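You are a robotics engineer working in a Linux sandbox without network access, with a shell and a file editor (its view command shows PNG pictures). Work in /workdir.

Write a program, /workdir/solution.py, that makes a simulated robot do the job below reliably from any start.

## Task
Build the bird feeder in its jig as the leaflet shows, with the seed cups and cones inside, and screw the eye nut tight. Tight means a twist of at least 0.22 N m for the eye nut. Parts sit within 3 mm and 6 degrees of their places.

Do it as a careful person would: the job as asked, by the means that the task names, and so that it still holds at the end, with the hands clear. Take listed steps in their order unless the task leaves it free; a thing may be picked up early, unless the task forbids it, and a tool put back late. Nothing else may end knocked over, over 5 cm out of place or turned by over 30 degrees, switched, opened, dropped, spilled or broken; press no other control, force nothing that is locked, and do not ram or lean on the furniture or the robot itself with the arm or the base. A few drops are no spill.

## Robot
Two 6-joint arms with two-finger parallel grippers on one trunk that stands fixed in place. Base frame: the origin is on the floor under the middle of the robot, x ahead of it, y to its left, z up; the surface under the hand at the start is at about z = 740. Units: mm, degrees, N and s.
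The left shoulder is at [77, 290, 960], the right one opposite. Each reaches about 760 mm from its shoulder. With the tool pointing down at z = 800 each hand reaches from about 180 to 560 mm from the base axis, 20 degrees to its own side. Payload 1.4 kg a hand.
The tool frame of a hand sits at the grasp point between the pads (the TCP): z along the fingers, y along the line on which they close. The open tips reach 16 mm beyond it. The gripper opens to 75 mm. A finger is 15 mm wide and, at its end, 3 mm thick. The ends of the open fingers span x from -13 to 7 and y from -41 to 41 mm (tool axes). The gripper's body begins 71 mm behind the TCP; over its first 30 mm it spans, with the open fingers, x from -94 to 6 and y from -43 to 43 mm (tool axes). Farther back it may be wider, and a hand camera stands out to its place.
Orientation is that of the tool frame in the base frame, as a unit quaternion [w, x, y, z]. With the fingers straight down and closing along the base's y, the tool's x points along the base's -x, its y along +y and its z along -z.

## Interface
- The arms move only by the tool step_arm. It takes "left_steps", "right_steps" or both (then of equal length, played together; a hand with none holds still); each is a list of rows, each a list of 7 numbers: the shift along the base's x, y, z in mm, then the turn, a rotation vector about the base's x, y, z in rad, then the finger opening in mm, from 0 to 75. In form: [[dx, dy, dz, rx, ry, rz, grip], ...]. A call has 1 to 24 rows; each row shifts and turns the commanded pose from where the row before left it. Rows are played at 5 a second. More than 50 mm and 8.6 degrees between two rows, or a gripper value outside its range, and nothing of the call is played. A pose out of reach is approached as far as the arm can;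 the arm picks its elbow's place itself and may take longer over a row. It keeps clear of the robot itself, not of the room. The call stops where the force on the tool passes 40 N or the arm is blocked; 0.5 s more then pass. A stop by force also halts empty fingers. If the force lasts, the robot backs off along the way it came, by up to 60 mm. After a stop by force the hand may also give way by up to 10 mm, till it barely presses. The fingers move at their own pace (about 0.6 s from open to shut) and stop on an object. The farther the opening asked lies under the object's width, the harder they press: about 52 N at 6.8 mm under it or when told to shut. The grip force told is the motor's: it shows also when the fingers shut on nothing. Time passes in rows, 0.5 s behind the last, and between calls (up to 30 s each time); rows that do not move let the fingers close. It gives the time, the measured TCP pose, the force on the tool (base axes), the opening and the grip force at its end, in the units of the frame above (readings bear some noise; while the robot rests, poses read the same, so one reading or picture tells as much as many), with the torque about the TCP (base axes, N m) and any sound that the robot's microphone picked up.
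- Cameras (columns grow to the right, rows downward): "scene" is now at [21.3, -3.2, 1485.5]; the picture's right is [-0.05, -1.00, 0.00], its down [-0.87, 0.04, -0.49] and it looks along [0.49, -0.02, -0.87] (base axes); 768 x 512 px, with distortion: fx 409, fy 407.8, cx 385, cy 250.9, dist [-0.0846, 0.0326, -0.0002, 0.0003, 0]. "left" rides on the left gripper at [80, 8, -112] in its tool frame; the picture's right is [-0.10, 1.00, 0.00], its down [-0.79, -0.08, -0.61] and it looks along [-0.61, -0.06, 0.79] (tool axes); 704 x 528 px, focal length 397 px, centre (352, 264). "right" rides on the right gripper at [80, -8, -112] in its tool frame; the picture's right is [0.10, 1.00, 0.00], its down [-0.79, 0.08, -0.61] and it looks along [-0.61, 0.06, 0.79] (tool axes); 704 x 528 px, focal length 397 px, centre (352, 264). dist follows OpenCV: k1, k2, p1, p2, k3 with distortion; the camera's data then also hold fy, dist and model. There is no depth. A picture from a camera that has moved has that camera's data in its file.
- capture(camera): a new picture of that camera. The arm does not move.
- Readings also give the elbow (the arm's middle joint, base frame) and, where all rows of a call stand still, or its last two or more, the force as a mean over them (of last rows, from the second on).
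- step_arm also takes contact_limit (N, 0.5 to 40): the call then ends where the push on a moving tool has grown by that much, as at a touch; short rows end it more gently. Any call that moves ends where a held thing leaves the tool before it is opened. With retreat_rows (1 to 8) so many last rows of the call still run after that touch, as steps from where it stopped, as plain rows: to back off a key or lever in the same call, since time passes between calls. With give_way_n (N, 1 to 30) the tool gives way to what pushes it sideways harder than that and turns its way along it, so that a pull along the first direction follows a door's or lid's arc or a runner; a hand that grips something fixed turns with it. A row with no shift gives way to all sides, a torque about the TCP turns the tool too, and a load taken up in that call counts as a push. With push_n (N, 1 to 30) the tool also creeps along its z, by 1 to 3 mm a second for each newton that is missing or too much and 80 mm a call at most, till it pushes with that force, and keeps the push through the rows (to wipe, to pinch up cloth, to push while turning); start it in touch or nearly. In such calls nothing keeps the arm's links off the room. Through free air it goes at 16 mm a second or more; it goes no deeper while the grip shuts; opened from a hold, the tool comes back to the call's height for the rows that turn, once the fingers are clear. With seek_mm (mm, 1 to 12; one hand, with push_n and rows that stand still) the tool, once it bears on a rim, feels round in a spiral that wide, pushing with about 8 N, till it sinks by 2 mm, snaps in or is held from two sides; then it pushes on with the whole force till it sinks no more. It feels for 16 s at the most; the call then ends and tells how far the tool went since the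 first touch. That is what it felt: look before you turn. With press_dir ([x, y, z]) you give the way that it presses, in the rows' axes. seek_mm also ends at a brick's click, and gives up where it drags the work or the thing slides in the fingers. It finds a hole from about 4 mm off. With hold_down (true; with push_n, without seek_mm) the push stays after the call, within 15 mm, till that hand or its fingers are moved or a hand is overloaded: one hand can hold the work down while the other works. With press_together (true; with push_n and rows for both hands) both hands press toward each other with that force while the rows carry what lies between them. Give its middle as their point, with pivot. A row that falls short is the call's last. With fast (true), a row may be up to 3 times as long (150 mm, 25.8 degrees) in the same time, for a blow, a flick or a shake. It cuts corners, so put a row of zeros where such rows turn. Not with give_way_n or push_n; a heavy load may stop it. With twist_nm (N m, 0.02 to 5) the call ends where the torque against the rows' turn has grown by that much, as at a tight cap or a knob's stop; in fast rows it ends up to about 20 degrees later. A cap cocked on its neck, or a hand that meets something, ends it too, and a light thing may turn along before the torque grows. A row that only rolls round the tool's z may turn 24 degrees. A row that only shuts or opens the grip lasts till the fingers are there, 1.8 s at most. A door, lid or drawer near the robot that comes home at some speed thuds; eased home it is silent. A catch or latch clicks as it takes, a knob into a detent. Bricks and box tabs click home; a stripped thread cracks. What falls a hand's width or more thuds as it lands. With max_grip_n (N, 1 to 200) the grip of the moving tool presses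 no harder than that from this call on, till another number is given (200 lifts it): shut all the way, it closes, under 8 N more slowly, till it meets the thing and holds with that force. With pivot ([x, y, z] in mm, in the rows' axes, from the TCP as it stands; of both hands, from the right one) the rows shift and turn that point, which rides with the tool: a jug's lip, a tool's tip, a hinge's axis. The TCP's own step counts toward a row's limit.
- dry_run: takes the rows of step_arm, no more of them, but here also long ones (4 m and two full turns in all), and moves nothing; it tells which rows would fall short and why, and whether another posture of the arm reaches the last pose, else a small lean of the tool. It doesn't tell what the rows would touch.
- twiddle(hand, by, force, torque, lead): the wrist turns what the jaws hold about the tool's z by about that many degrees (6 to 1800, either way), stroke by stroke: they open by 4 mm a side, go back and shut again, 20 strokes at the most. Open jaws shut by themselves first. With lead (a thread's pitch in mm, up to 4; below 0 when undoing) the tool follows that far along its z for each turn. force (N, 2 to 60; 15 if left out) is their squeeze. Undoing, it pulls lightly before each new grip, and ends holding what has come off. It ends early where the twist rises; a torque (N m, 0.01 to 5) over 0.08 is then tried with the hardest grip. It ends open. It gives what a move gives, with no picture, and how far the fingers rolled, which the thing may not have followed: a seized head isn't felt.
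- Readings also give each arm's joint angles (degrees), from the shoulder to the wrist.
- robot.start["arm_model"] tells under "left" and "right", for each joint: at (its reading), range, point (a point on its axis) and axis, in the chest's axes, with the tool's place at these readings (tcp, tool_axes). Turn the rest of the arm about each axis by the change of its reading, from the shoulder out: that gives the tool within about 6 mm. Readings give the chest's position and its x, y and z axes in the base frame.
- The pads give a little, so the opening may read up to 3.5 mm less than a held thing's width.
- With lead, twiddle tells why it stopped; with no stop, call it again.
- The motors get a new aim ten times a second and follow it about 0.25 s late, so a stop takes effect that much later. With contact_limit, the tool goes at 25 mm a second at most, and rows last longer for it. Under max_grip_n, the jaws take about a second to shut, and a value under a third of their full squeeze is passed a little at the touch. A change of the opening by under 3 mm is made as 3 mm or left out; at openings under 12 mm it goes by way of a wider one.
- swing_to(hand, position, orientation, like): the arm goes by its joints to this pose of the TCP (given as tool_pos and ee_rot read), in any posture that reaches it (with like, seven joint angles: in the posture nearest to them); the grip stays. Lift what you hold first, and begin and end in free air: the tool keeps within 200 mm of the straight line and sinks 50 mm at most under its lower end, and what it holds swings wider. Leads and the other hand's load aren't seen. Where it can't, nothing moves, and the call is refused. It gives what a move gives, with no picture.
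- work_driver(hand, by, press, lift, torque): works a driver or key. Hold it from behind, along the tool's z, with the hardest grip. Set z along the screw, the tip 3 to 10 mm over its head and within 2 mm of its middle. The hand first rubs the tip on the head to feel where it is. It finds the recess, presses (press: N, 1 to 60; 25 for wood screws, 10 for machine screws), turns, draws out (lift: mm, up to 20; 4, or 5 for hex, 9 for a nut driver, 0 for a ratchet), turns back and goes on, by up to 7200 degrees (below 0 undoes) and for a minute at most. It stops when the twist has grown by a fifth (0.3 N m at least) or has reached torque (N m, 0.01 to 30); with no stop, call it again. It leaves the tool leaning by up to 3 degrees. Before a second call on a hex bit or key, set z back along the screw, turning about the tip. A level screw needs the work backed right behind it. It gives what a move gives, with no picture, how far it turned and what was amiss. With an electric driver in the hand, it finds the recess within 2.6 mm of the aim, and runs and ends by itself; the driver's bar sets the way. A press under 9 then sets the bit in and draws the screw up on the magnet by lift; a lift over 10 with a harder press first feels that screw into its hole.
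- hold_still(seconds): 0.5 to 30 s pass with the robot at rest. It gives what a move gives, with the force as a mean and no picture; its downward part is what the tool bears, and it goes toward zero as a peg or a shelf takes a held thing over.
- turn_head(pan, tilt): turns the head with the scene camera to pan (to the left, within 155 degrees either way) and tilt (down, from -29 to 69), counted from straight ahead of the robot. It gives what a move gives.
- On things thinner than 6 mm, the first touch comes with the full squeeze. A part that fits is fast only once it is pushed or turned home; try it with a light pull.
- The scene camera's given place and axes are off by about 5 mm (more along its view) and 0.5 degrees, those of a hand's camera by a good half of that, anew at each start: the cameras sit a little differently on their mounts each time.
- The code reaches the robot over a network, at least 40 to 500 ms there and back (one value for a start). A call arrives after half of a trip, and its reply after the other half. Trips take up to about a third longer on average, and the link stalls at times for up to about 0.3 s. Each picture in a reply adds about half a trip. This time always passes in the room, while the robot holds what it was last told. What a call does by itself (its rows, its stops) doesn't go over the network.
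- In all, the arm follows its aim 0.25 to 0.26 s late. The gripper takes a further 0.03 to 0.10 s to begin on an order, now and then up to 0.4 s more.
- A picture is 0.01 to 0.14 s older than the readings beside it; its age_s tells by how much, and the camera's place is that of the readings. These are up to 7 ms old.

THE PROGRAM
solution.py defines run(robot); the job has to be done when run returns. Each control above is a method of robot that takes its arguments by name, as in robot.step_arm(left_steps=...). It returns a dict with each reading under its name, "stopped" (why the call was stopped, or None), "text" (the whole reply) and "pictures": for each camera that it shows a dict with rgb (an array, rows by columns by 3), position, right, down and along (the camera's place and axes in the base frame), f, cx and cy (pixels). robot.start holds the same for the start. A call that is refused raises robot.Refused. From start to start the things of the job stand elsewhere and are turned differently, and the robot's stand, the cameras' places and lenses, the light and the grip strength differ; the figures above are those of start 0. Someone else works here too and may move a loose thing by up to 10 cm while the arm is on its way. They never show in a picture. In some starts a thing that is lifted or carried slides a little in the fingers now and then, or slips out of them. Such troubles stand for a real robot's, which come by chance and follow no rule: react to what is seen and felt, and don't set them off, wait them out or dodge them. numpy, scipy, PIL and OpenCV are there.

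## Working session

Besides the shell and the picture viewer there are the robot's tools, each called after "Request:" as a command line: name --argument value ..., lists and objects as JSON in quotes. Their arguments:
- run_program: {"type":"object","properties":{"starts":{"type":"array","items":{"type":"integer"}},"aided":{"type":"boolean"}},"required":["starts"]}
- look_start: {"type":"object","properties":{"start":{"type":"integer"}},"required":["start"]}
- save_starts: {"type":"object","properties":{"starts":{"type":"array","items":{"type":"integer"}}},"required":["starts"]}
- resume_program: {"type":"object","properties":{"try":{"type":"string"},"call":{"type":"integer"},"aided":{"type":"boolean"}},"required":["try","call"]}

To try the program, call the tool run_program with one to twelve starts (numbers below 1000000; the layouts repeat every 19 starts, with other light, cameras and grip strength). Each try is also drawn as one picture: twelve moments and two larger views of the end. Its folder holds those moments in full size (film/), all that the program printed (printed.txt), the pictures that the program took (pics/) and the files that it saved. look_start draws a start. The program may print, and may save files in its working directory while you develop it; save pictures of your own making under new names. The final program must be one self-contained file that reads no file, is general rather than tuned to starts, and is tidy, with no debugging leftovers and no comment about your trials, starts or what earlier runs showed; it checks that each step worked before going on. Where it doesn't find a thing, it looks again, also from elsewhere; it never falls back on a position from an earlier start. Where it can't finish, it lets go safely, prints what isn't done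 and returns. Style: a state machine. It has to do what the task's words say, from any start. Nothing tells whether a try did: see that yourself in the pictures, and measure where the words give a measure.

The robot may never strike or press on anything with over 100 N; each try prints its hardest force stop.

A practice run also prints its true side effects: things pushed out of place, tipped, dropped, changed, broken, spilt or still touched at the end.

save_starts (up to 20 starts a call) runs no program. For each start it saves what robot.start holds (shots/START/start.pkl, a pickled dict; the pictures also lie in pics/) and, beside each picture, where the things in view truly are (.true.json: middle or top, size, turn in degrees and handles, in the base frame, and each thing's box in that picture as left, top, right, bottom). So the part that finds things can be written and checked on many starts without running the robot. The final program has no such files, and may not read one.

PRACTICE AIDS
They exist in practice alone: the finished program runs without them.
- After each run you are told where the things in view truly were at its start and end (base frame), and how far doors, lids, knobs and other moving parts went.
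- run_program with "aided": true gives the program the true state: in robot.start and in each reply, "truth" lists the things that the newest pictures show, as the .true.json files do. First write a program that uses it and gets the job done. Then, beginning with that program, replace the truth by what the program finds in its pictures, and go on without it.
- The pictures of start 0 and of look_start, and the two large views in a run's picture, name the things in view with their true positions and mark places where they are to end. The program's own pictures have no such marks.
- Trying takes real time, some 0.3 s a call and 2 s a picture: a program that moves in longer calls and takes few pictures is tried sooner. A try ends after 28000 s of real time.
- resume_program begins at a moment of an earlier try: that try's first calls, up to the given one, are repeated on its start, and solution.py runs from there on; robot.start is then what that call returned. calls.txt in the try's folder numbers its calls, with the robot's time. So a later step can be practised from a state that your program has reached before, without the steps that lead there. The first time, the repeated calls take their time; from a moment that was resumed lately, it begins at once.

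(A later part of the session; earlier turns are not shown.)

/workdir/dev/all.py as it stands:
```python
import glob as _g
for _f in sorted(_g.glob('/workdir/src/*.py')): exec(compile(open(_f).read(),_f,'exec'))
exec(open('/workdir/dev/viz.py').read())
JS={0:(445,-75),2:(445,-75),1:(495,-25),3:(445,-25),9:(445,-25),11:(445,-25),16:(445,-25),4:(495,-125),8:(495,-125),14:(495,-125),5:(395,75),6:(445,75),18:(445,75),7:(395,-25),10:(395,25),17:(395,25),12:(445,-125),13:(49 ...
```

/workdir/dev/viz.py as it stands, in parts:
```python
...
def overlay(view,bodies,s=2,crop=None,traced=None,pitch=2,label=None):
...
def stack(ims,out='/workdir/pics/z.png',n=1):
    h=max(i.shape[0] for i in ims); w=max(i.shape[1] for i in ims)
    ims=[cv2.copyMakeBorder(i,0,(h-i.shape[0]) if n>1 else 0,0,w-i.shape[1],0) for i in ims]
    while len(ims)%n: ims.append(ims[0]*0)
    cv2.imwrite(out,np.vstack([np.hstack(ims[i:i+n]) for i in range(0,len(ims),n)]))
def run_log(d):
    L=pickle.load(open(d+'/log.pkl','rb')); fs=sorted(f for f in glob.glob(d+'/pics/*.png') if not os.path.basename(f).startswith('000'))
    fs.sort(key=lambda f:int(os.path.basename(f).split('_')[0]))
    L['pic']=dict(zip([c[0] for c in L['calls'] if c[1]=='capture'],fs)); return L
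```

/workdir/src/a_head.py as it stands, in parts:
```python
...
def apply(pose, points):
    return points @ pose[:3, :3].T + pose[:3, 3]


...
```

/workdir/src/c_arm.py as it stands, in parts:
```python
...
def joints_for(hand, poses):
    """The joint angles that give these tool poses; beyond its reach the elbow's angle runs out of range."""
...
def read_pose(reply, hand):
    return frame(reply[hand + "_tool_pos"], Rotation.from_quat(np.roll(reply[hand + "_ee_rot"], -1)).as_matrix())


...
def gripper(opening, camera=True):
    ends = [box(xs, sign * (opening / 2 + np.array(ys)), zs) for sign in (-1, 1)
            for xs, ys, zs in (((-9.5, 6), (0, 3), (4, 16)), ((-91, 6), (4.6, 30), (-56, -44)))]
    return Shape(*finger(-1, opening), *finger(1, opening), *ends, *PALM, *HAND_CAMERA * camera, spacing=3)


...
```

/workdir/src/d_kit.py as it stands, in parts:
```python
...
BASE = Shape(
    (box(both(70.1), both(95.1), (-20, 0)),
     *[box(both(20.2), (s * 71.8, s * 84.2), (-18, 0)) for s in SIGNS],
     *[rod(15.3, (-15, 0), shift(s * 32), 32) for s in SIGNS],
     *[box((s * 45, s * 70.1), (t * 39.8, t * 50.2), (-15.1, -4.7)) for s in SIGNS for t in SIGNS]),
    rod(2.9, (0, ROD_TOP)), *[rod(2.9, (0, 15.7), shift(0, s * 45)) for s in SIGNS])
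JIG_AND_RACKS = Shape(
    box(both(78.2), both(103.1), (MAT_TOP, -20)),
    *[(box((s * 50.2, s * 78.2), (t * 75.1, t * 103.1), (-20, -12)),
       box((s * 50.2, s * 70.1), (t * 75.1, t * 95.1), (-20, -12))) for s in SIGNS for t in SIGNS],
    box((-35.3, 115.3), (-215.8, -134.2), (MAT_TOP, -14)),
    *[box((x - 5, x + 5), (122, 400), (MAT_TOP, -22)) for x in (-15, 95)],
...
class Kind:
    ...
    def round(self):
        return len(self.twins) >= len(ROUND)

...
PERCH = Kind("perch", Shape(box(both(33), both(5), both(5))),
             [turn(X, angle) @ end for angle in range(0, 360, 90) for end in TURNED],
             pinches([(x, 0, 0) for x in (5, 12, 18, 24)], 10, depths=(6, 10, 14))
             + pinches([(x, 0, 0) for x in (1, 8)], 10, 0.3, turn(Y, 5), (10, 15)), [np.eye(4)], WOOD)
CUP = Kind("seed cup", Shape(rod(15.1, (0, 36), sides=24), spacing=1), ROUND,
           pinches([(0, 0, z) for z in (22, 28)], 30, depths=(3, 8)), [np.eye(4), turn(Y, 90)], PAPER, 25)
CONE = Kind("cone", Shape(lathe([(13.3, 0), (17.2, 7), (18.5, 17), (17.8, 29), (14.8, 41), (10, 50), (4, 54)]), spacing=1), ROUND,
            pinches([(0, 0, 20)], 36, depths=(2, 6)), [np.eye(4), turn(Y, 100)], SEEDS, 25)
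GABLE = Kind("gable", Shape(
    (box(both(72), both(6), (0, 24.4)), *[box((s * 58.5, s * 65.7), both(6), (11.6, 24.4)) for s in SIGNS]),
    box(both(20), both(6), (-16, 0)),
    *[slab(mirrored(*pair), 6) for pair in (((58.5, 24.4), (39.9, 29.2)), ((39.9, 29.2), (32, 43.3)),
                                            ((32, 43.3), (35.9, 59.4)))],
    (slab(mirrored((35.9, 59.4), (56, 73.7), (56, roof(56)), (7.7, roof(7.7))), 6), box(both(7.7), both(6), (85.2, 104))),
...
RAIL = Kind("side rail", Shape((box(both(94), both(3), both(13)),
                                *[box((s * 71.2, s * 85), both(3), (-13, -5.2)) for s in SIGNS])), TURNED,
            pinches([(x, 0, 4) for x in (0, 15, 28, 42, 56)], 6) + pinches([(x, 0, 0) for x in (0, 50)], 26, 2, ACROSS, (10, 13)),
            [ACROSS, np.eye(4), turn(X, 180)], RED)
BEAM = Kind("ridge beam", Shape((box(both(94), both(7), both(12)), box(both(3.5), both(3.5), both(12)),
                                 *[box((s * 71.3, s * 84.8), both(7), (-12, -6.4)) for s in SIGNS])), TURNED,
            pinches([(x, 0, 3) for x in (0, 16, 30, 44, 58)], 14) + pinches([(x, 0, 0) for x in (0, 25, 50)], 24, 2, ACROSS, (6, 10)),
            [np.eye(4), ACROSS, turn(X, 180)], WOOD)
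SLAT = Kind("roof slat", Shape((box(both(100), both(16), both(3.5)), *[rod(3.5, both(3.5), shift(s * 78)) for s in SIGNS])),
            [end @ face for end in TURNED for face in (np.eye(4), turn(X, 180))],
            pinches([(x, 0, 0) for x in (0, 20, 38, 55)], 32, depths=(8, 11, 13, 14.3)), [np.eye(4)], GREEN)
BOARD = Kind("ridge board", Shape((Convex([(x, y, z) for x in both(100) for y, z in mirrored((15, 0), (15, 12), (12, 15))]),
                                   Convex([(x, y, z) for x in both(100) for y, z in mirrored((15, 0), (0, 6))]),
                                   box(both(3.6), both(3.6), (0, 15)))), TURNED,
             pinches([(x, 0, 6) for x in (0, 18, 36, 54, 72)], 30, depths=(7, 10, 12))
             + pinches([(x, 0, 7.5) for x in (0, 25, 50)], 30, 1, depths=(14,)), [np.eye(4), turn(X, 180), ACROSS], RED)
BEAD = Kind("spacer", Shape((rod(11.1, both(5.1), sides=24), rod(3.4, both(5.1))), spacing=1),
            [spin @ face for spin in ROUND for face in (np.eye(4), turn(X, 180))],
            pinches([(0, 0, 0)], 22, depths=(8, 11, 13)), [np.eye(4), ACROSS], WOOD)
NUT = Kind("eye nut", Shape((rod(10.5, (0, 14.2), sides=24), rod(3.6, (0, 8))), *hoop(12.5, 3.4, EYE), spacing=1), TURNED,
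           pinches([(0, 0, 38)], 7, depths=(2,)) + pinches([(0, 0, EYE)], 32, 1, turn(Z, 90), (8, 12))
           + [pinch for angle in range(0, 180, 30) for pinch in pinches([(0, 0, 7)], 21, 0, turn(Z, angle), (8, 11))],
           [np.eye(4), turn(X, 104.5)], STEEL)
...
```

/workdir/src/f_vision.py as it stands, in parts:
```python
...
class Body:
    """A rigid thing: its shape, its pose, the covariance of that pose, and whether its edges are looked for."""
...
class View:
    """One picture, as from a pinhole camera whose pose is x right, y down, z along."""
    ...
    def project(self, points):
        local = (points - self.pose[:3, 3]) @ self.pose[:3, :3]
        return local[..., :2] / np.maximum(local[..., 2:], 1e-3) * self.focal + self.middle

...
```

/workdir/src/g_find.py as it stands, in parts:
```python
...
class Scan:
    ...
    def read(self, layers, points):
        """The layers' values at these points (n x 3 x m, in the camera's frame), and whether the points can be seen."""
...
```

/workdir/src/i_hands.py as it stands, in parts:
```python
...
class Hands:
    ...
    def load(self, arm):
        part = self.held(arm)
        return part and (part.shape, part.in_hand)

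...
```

View /workdir/runs/021_start60/film.png

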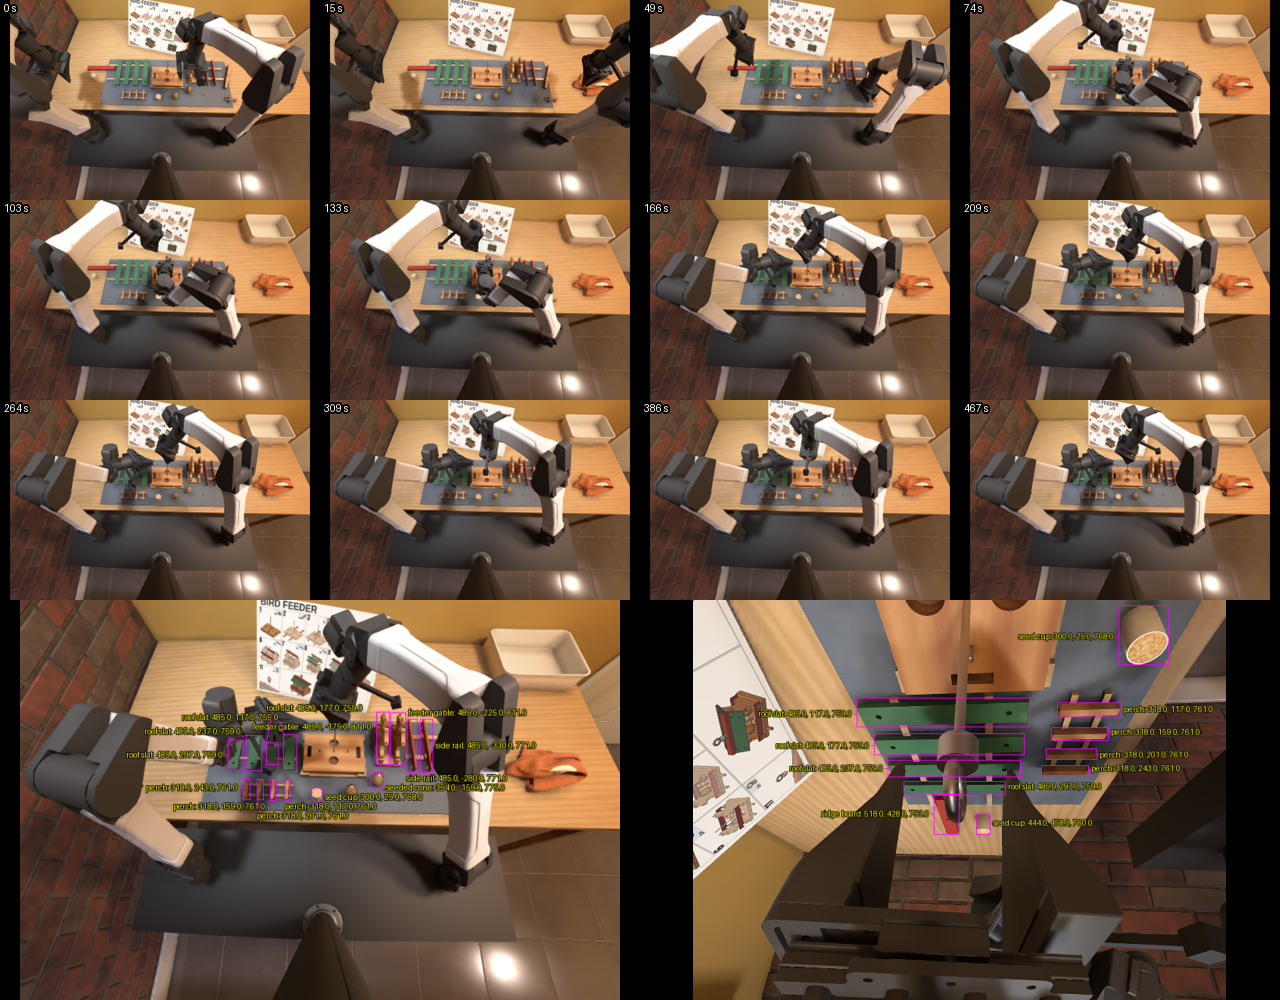

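View /workdir/runs/021_start61/film.png

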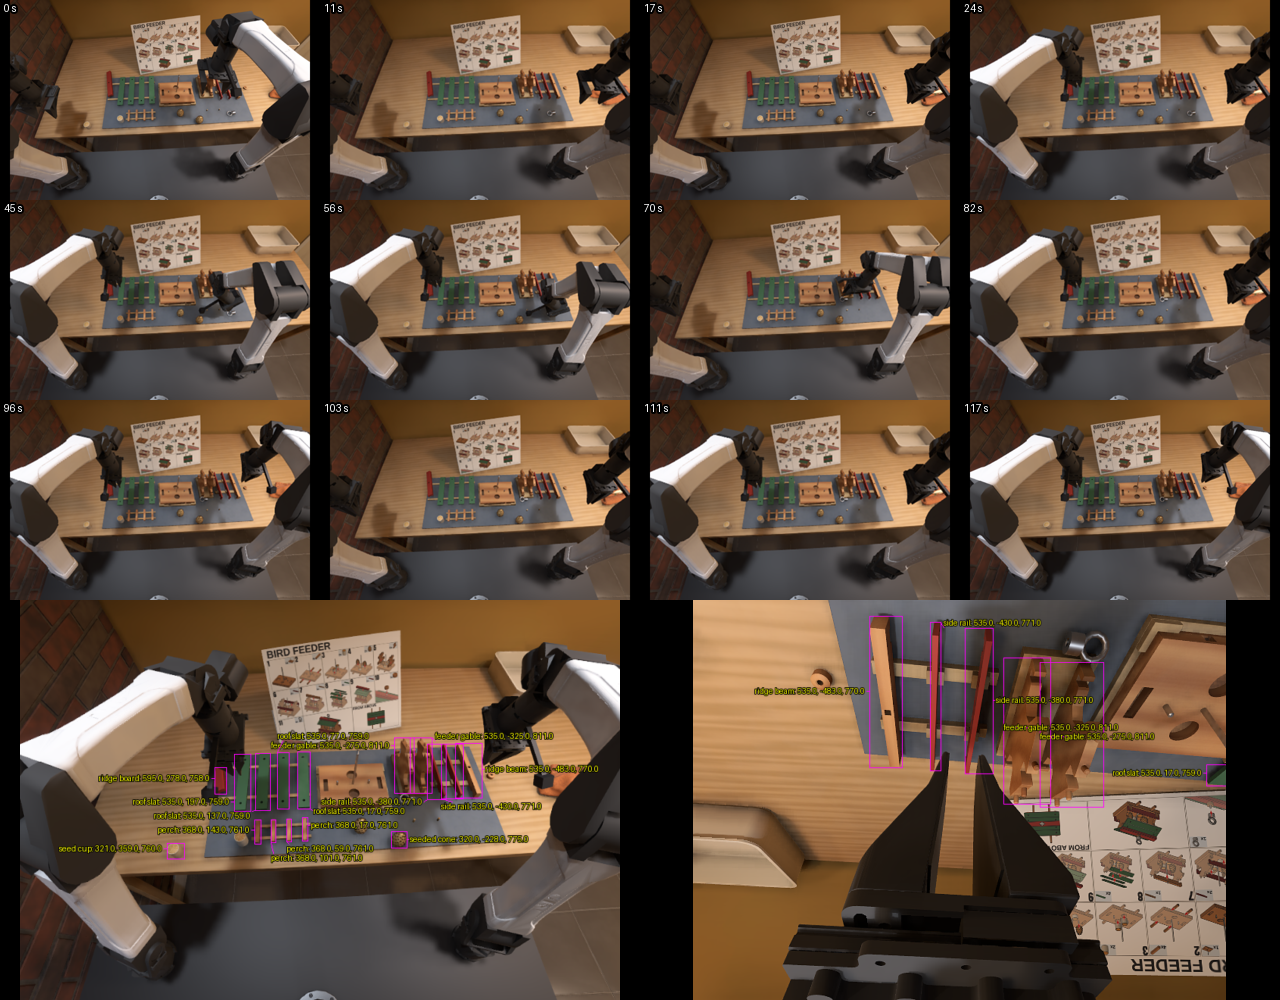

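```bash
cd /workdir; export OMP_NUM_THREADS=1; cat > dev/t26.py <<'E'
exec(open('/workdir/dev/all.py').read())
L=run_log(sys.argv[1]); hand=sys.argv[2]; a,b=int(sys.argv[3]),int(sys.argv[4])
for n,name,k,r in L['calls']:
    if a<=n<=b and name=='step_arm' and hand+'_steps' in k:
        rows=np.array(k[hand+'_steps']); T=read_pose(r,hand)
        print(n,len(rows),'sum',rows[:,:3].sum(0),np.degrees(rows[:,3:6].sum(0)),'pos',T[:3,3],'q',joints_for(hand,T).round(1),'F',np.array(r[hand+'_wrist_force']),'M',np.array(r[hand+'_moment']),'w',r[hand+'_grip_width'],{x:y for x,y in k.items() if 'steps' not in x})
        if len(sys.argv)>5: print(r['text'][:int(sys.argv[5])])
E
python3 dev/t26.py runs/021_start60 right 39 70; python3 dev/t26.py runs/021_start60 right 62 62 1500; python3 dev/t26.py runs/021_start61 right 30 37
```

```text
39 5 sum [  2.11   5.44 -20.55] [ 1.13 -0.66  3.01] pos [436.3 -22.6 934.1] q [ 55.6  32.9 127.5 -73.4 157.8   0.5] F [-1.4  0.2  3.8] M [ 0.    0.03 -0.03] w 19.9 {'contact_limit': 15}
42 13 sum [-0.86  0.09 -0.78] [0.09 0.2  0.47] pos [436.2 -18.8 932.4] q [ 55.6  32.8 128.  -73.4 156.    1.5] F [-0.3  1.   3.4] M [ 0.   -0.01 -0.03] w 19.9 {}
43 13 sum [ 0.05 -0.2  -1.91] [-0.5   0.46  0.05] pos [436.7 -20.3 927.8] q [ 55.4  32.9 127.9 -71.4 156.    1.9] F [-0.1  1.8  0.7] M [ 0.    0.08 -0.06] w 19.9 {}
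44 12 sum [-0.19  0.57  0.34] [ 0.07 -0.03  0.13] pos [435.9 -19.1 927.9] q [ 55.6  33.  127.9 -72.  156.    1.7] F [ 0.1  1.1 -0.2] M [-0.04 -0.03 -0.04] w 19.9 {}
45 18 sum [ 0.18 -0.06 -7.26] [0.03 0.08 0.07] pos [436.7 -19.6 927. ] q [ 55.6  34.  127.7 -74.1 156.5   0.7] F [-3.2 -2.2  5.1] M [-0.19 -0.02 -0.06] w 19.9 {}
46 13 sum [ 0.   -0.06  8.09] [-0.05  0.06  0.01] pos [436.7 -19.1 929. ] q [ 55.5  32.7 127.8 -71.1 155.9   2.1] F [-0.2 -1.8 -1.3] M [ 0.09 -0.13  0.04] w 19.9 {}
49 12 sum [ 0.91 -0.43  1.36] [-0.08 -2.38  0.38] pos [436.6 -20.3 927.5] q [ 55.5  35.1 128.5 -78.9 155.4  -2.4] F [-2.  -0.1  0.5] M [0.09 0.21 0.04] w 19.9 {}
50 12 sum [0.21 0.1  0.98] [ 0.03 -0.16 -0.03] pos [437.2 -20.3 928.3] q [ 55.5  35.3 128.2 -79.3 155.5  -2.9] F [-0.8  0.4 -0.9] M [0.11 0.11 0.  ] w 19.9 {}
51 12 sum [-0.02  0.18  0.74] [ 0.17 -0.11  0.06] pos [437.2 -20.3 928.6] q [ 55.5  35.2 128.2 -79.2 155.5  -2.9] F [-0.7 -0.3 -1.3] M [0.1 0.1 0. ] w 19.9 {}
52 18 sum [-0.03  0.17 -6.96] [ 0.2  -0.09  0.09] pos [436.6 -20.  927.1] q [ 55.6  36.6 128.3 -83.  155.5  -4.5] F [-1.2 -1.2  2.2] M [-0.14  0.11  0.  ] w 19.9 {}
53 13 sum [0.06 0.38 7.91] [-0.05  0.07 -0.28] pos [436.9 -18.8 929.2] q [ 55.6  35.4 128.1 -79.6 155.5  -3.3] F [ 0.2 -0.7 -1.5] M [ 0.13 -0.03  0.01] w 19.9 {}
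56 12 sum [-0.04 -0.76 -1.18] [-0.53 -2.18  2.77] pos [437.  -21.2 928.4] q [ 55.1  36.8 130.1 -86.7 152.3  -6.3] F [-0.7  1.2 -3.5] M [ 0.2   0.06 -0.02] w 19.9 {}
57 12 sum [-0.23  0.28 -0.16] [-0.14 -0.09  0.01] pos [436.9 -20.5 928.4] q [ 55.1  37.  130.  -87.2 152.2  -6.8] F [-1.1 -1.4 -3.2] M [0.08 0.   0.03] w 19.9 {}
58 18 sum [ -0.39  -0.37 -11.67] [-1.28  0.84 -0.04] pos [436.8 -20.9 926.2] q [ 55.3  37.7 129.5 -87.5 153.1  -7.1] F [-1.7 -0.9  8.3] M [-0.13 -0.07 -0.07] w 19.9 {}
59 13 sum [ 1.3   0.96 12.44] [ 1.34 -0.95 -0.98] pos [438.3 -20.4 929.1] q [ 55.2  37.3 129.  -86.7 153.4  -7.2] F [-1.1  2.1 -2.6] M [0.14 0.   0.  ] w 19.9 {}
62 12 sum [  1.17  -1.31 -15.98] [-5.    1.38  0.72] pos [440.7 -20.3 926.4] q [ 55.1  38.6 127.9 -87.3 153.7  -9.4] F [-5.4 -2.5 18.3] M [-0.07 -0.06 -0.06] w 19.9 {}
63 12 sum [-0.95 -0.78 -6.76] [-1.61  0.6   0.68] pos [439.7 -21.9 922. ] q [ 55.   38.9 128.7 -87.7 152.9 -10. ] F [-6.4 -2.8 24.2] M [-0.18  0.06 -0.02] w 19.9 {}
64 14 sum [-0.45 -0.   -4.61] [-1.    0.43  0.32] pos [439.3 -21.3 919.3] q [ 55.1  39.3 128.7 -87.8 152.6 -10.6] F [-7.1 -3.5 24.6] M [-0.13  0.   -0.04] w 20.3 {}
65 18 sum [ -0.57  -0.75 -14.53] [-1.78  1.14  0.18] pos [438.7 -22.7 905.1] q [ 55.1  41.4 128.4 -87.7 152.5 -12.4] F [-6.1 -4.6 28.6] M [-0.45  0.26  0.04] w 18.7 {}
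68 2 sum [ 0.62 -0.63  3.06] [-0.84 -0.1  -0.22] pos [439.5 -22.8 907.1] q [ 55.   41.1 128.4 -87.8 152.3 -12.3] F [-6.2 -3.2 25.4] M [-0.22  0.21  0.  ] w 18.7 {}
69 1 sum [0. 0. 0.] [0. 0. 0.] pos [437.5 -23.6 893.8] q [ 55.   42.5 129.  -87.5 151.2 -13.4] F [-0.2 -0.2  0.9] M [-0.02  0.03 -0.01] w 28.9 {}
70 6 sum [-31.37   3.87  -5.85] [-3.77  1.76 -0.45] pos [406.3 -18.6 884.3] q [ 59.6  41.9 131.7 -86.5 155.2 -15.8] F [-0.1 -0.1 -0.8] M [-0.06  0.    0.01] w 28.9 {}
62 12 sum [  1.17  -1.31 -15.98] [-5.    1.38  0.72] pos [440.7 -20.3 926.4] q [ 55.1  38.6 127.9 -87.3 153.7  -9.4] F [-5.4 -2.5 18.3] M [-0.07 -0.06 -0.06] w 19.9 {}
time_s: 126.3
left_tool_pos: [430.9, 34.1, 1038.5]
left_ee_rot: [0.298, 0.614, 0.699, -0.213]
left_wrist_force: [0.3, -0.5, 0.0]
left_moment: [0.04, 0.02, 0.01]
left_grip_width: 14.0
left_grasp_force: 0.1
left_joint angles: [28.3, 19.6, 0.0, 74.0, 54.8, 59.3, -45.4]
left_elbow: [156.0, 248.0, 1209.0]
right_tool_pos: [440.7, -20.3, 926.4]
right_ee_rot: [0.734, 0.055, 0.675, -0.056]
right_wrist_force: [-5.4, -2.5, 18.3]
right_moment: [-0.07, -0.06, -0.06]
right_grip_width: 19.9
right_grasp_force: 51.8
right_joint angles: [55.1, 38.6, 0.0, 127.9, -87.5, 153.7, -9.5]
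right_elbow: [166.1, -147.9, 1166.1]
right joints allow a turn about the tool's z of: [10.0, -80.0]
chest position: [-0.4, -0.2, 959.9]
chest axes: [[1.0, 0.0, 0.0004], [0.0, 1.0, 0.0001], [-0.0004, -0.0001, 1.0]]
head pan, tilt: [1.4, 67.9]
30 14 sum [ 0.4  -5.1  -0.69] [-0.17 -0.31 -0.57] pos [ 350.5 -421.   768.6] q [ -6.2  26.3 133.   12.2 135.6  76.6] F [1.4 0.  0. ] M [ 0.01 -0.03  0.01] w 39.0 {}
31 2 sum [ 0.46  0.44 -0.35] [ 0.06  0.1  -0.04] pos [ 350.6 -420.8  768.5] q [ -6.2  26.4 133.   12.3 135.6  76.6] F [-0.8 -0.3  0.5] M [-0.02  0.    0.01] w 39.0 {}
32 1 sum [0. 0. 0.] [0. 0. 0.] pos [ 350.4 -420.8  768.6] q [ -6.1  26.3 133.1  12.2 135.6  76.5] F [-0.3  0.  -0.8] M [ 0.01  0.   -0.01] w 19.8 {'max_grip_n': 200}
33 7 sum [ 0.77 -0.08 33.08] [-0.   -0.01  0.  ] pos [ 352.4 -421.3  800.1] q [ -6.2  20.5 131.2  19.8 135.6  76.3] F [-0.6  0.  -1.9] M [-0.02 -0.03  0.01] w 19.8 {}
35 23 sum [142.25 293.79 155.98] [105.2    6.25   2.96] pos [ 421.8 -251.8  862.4] q [ -3.4  24.8 103.8  49.7  80.7  79.3] F [-1.6  0.4  0. ] M [-0.04 -0.05  0.04] w 0.0 {}
37 1 sum [0. 0. 0.] [0. 0. 0.] pos [ 422.  -252.1  862.6] q [ -3.4  24.8 103.8  49.7  80.7  79.3] F [0.2 0.3 1. ] M [ 0.01  0.01 -0.02] w 14.0 {}
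```

```bash
cd /workdir; export OMP_NUM_THREADS=1; cat > dev/t27.py <<'E'
# zoom on the focus part in the looks between two calls: dir a b [half] [scale] [cols]
exec(open('/workdir/dev/all.py').read())
KINDS = {k.name: k for k in (PERCH, CUP, CONE, GABLE, RAIL, BEAM, SLAT, BOARD, BEAD, NUT)}
L=run_log(sys.argv[1]); a,b=int(sys.argv[2]),int(sys.argv[3]); half=int(sys.argv[4]) if len(sys.argv)>4 else 55; s=int(sys.argv[5]) if len(sys.argv)>5 else 3; cols=int(sys.argv[6]) if len(sys.argv)>6 else 4
ims=[]
for k in L['looks']:
    for n,cam,pose in k['views']:
        if a<=n<=b:
            v=View(load(L['pic'][n])); v.pose=pose
            parts=[(Body(KINDS[name].shape,p),f) for name,p,f in k['parts']]
            bodies=[Body(BASE,k['kit']),Body(JIG_AND_RACKS,k['kit'])]+[p for p,_ in parts]+[Body(gripper(round(x[2]),False),x[1],traced=False) for x in k['arms'].values()]
            f=[p for p,f in parts if f]
            if half and f:
                c=v.project(apply(f[0].pose,f[0].shape.centre)).astype(int).clip(half,v.size-half); crop=(c[0]-half,c[1]-half,c[0]+half,c[1]+half)
            else: crop=None
            ims.append(overlay(v,bodies,s if crop else 1,crop,pitch=float(os.environ.get('PITCH',3)),label='%d %s'%(n,cam)))
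stack(ims,n=cols)
E
python3 dev/t27.py runs/021_start60 37 72 55 3 4
```

```text
(no output)
```

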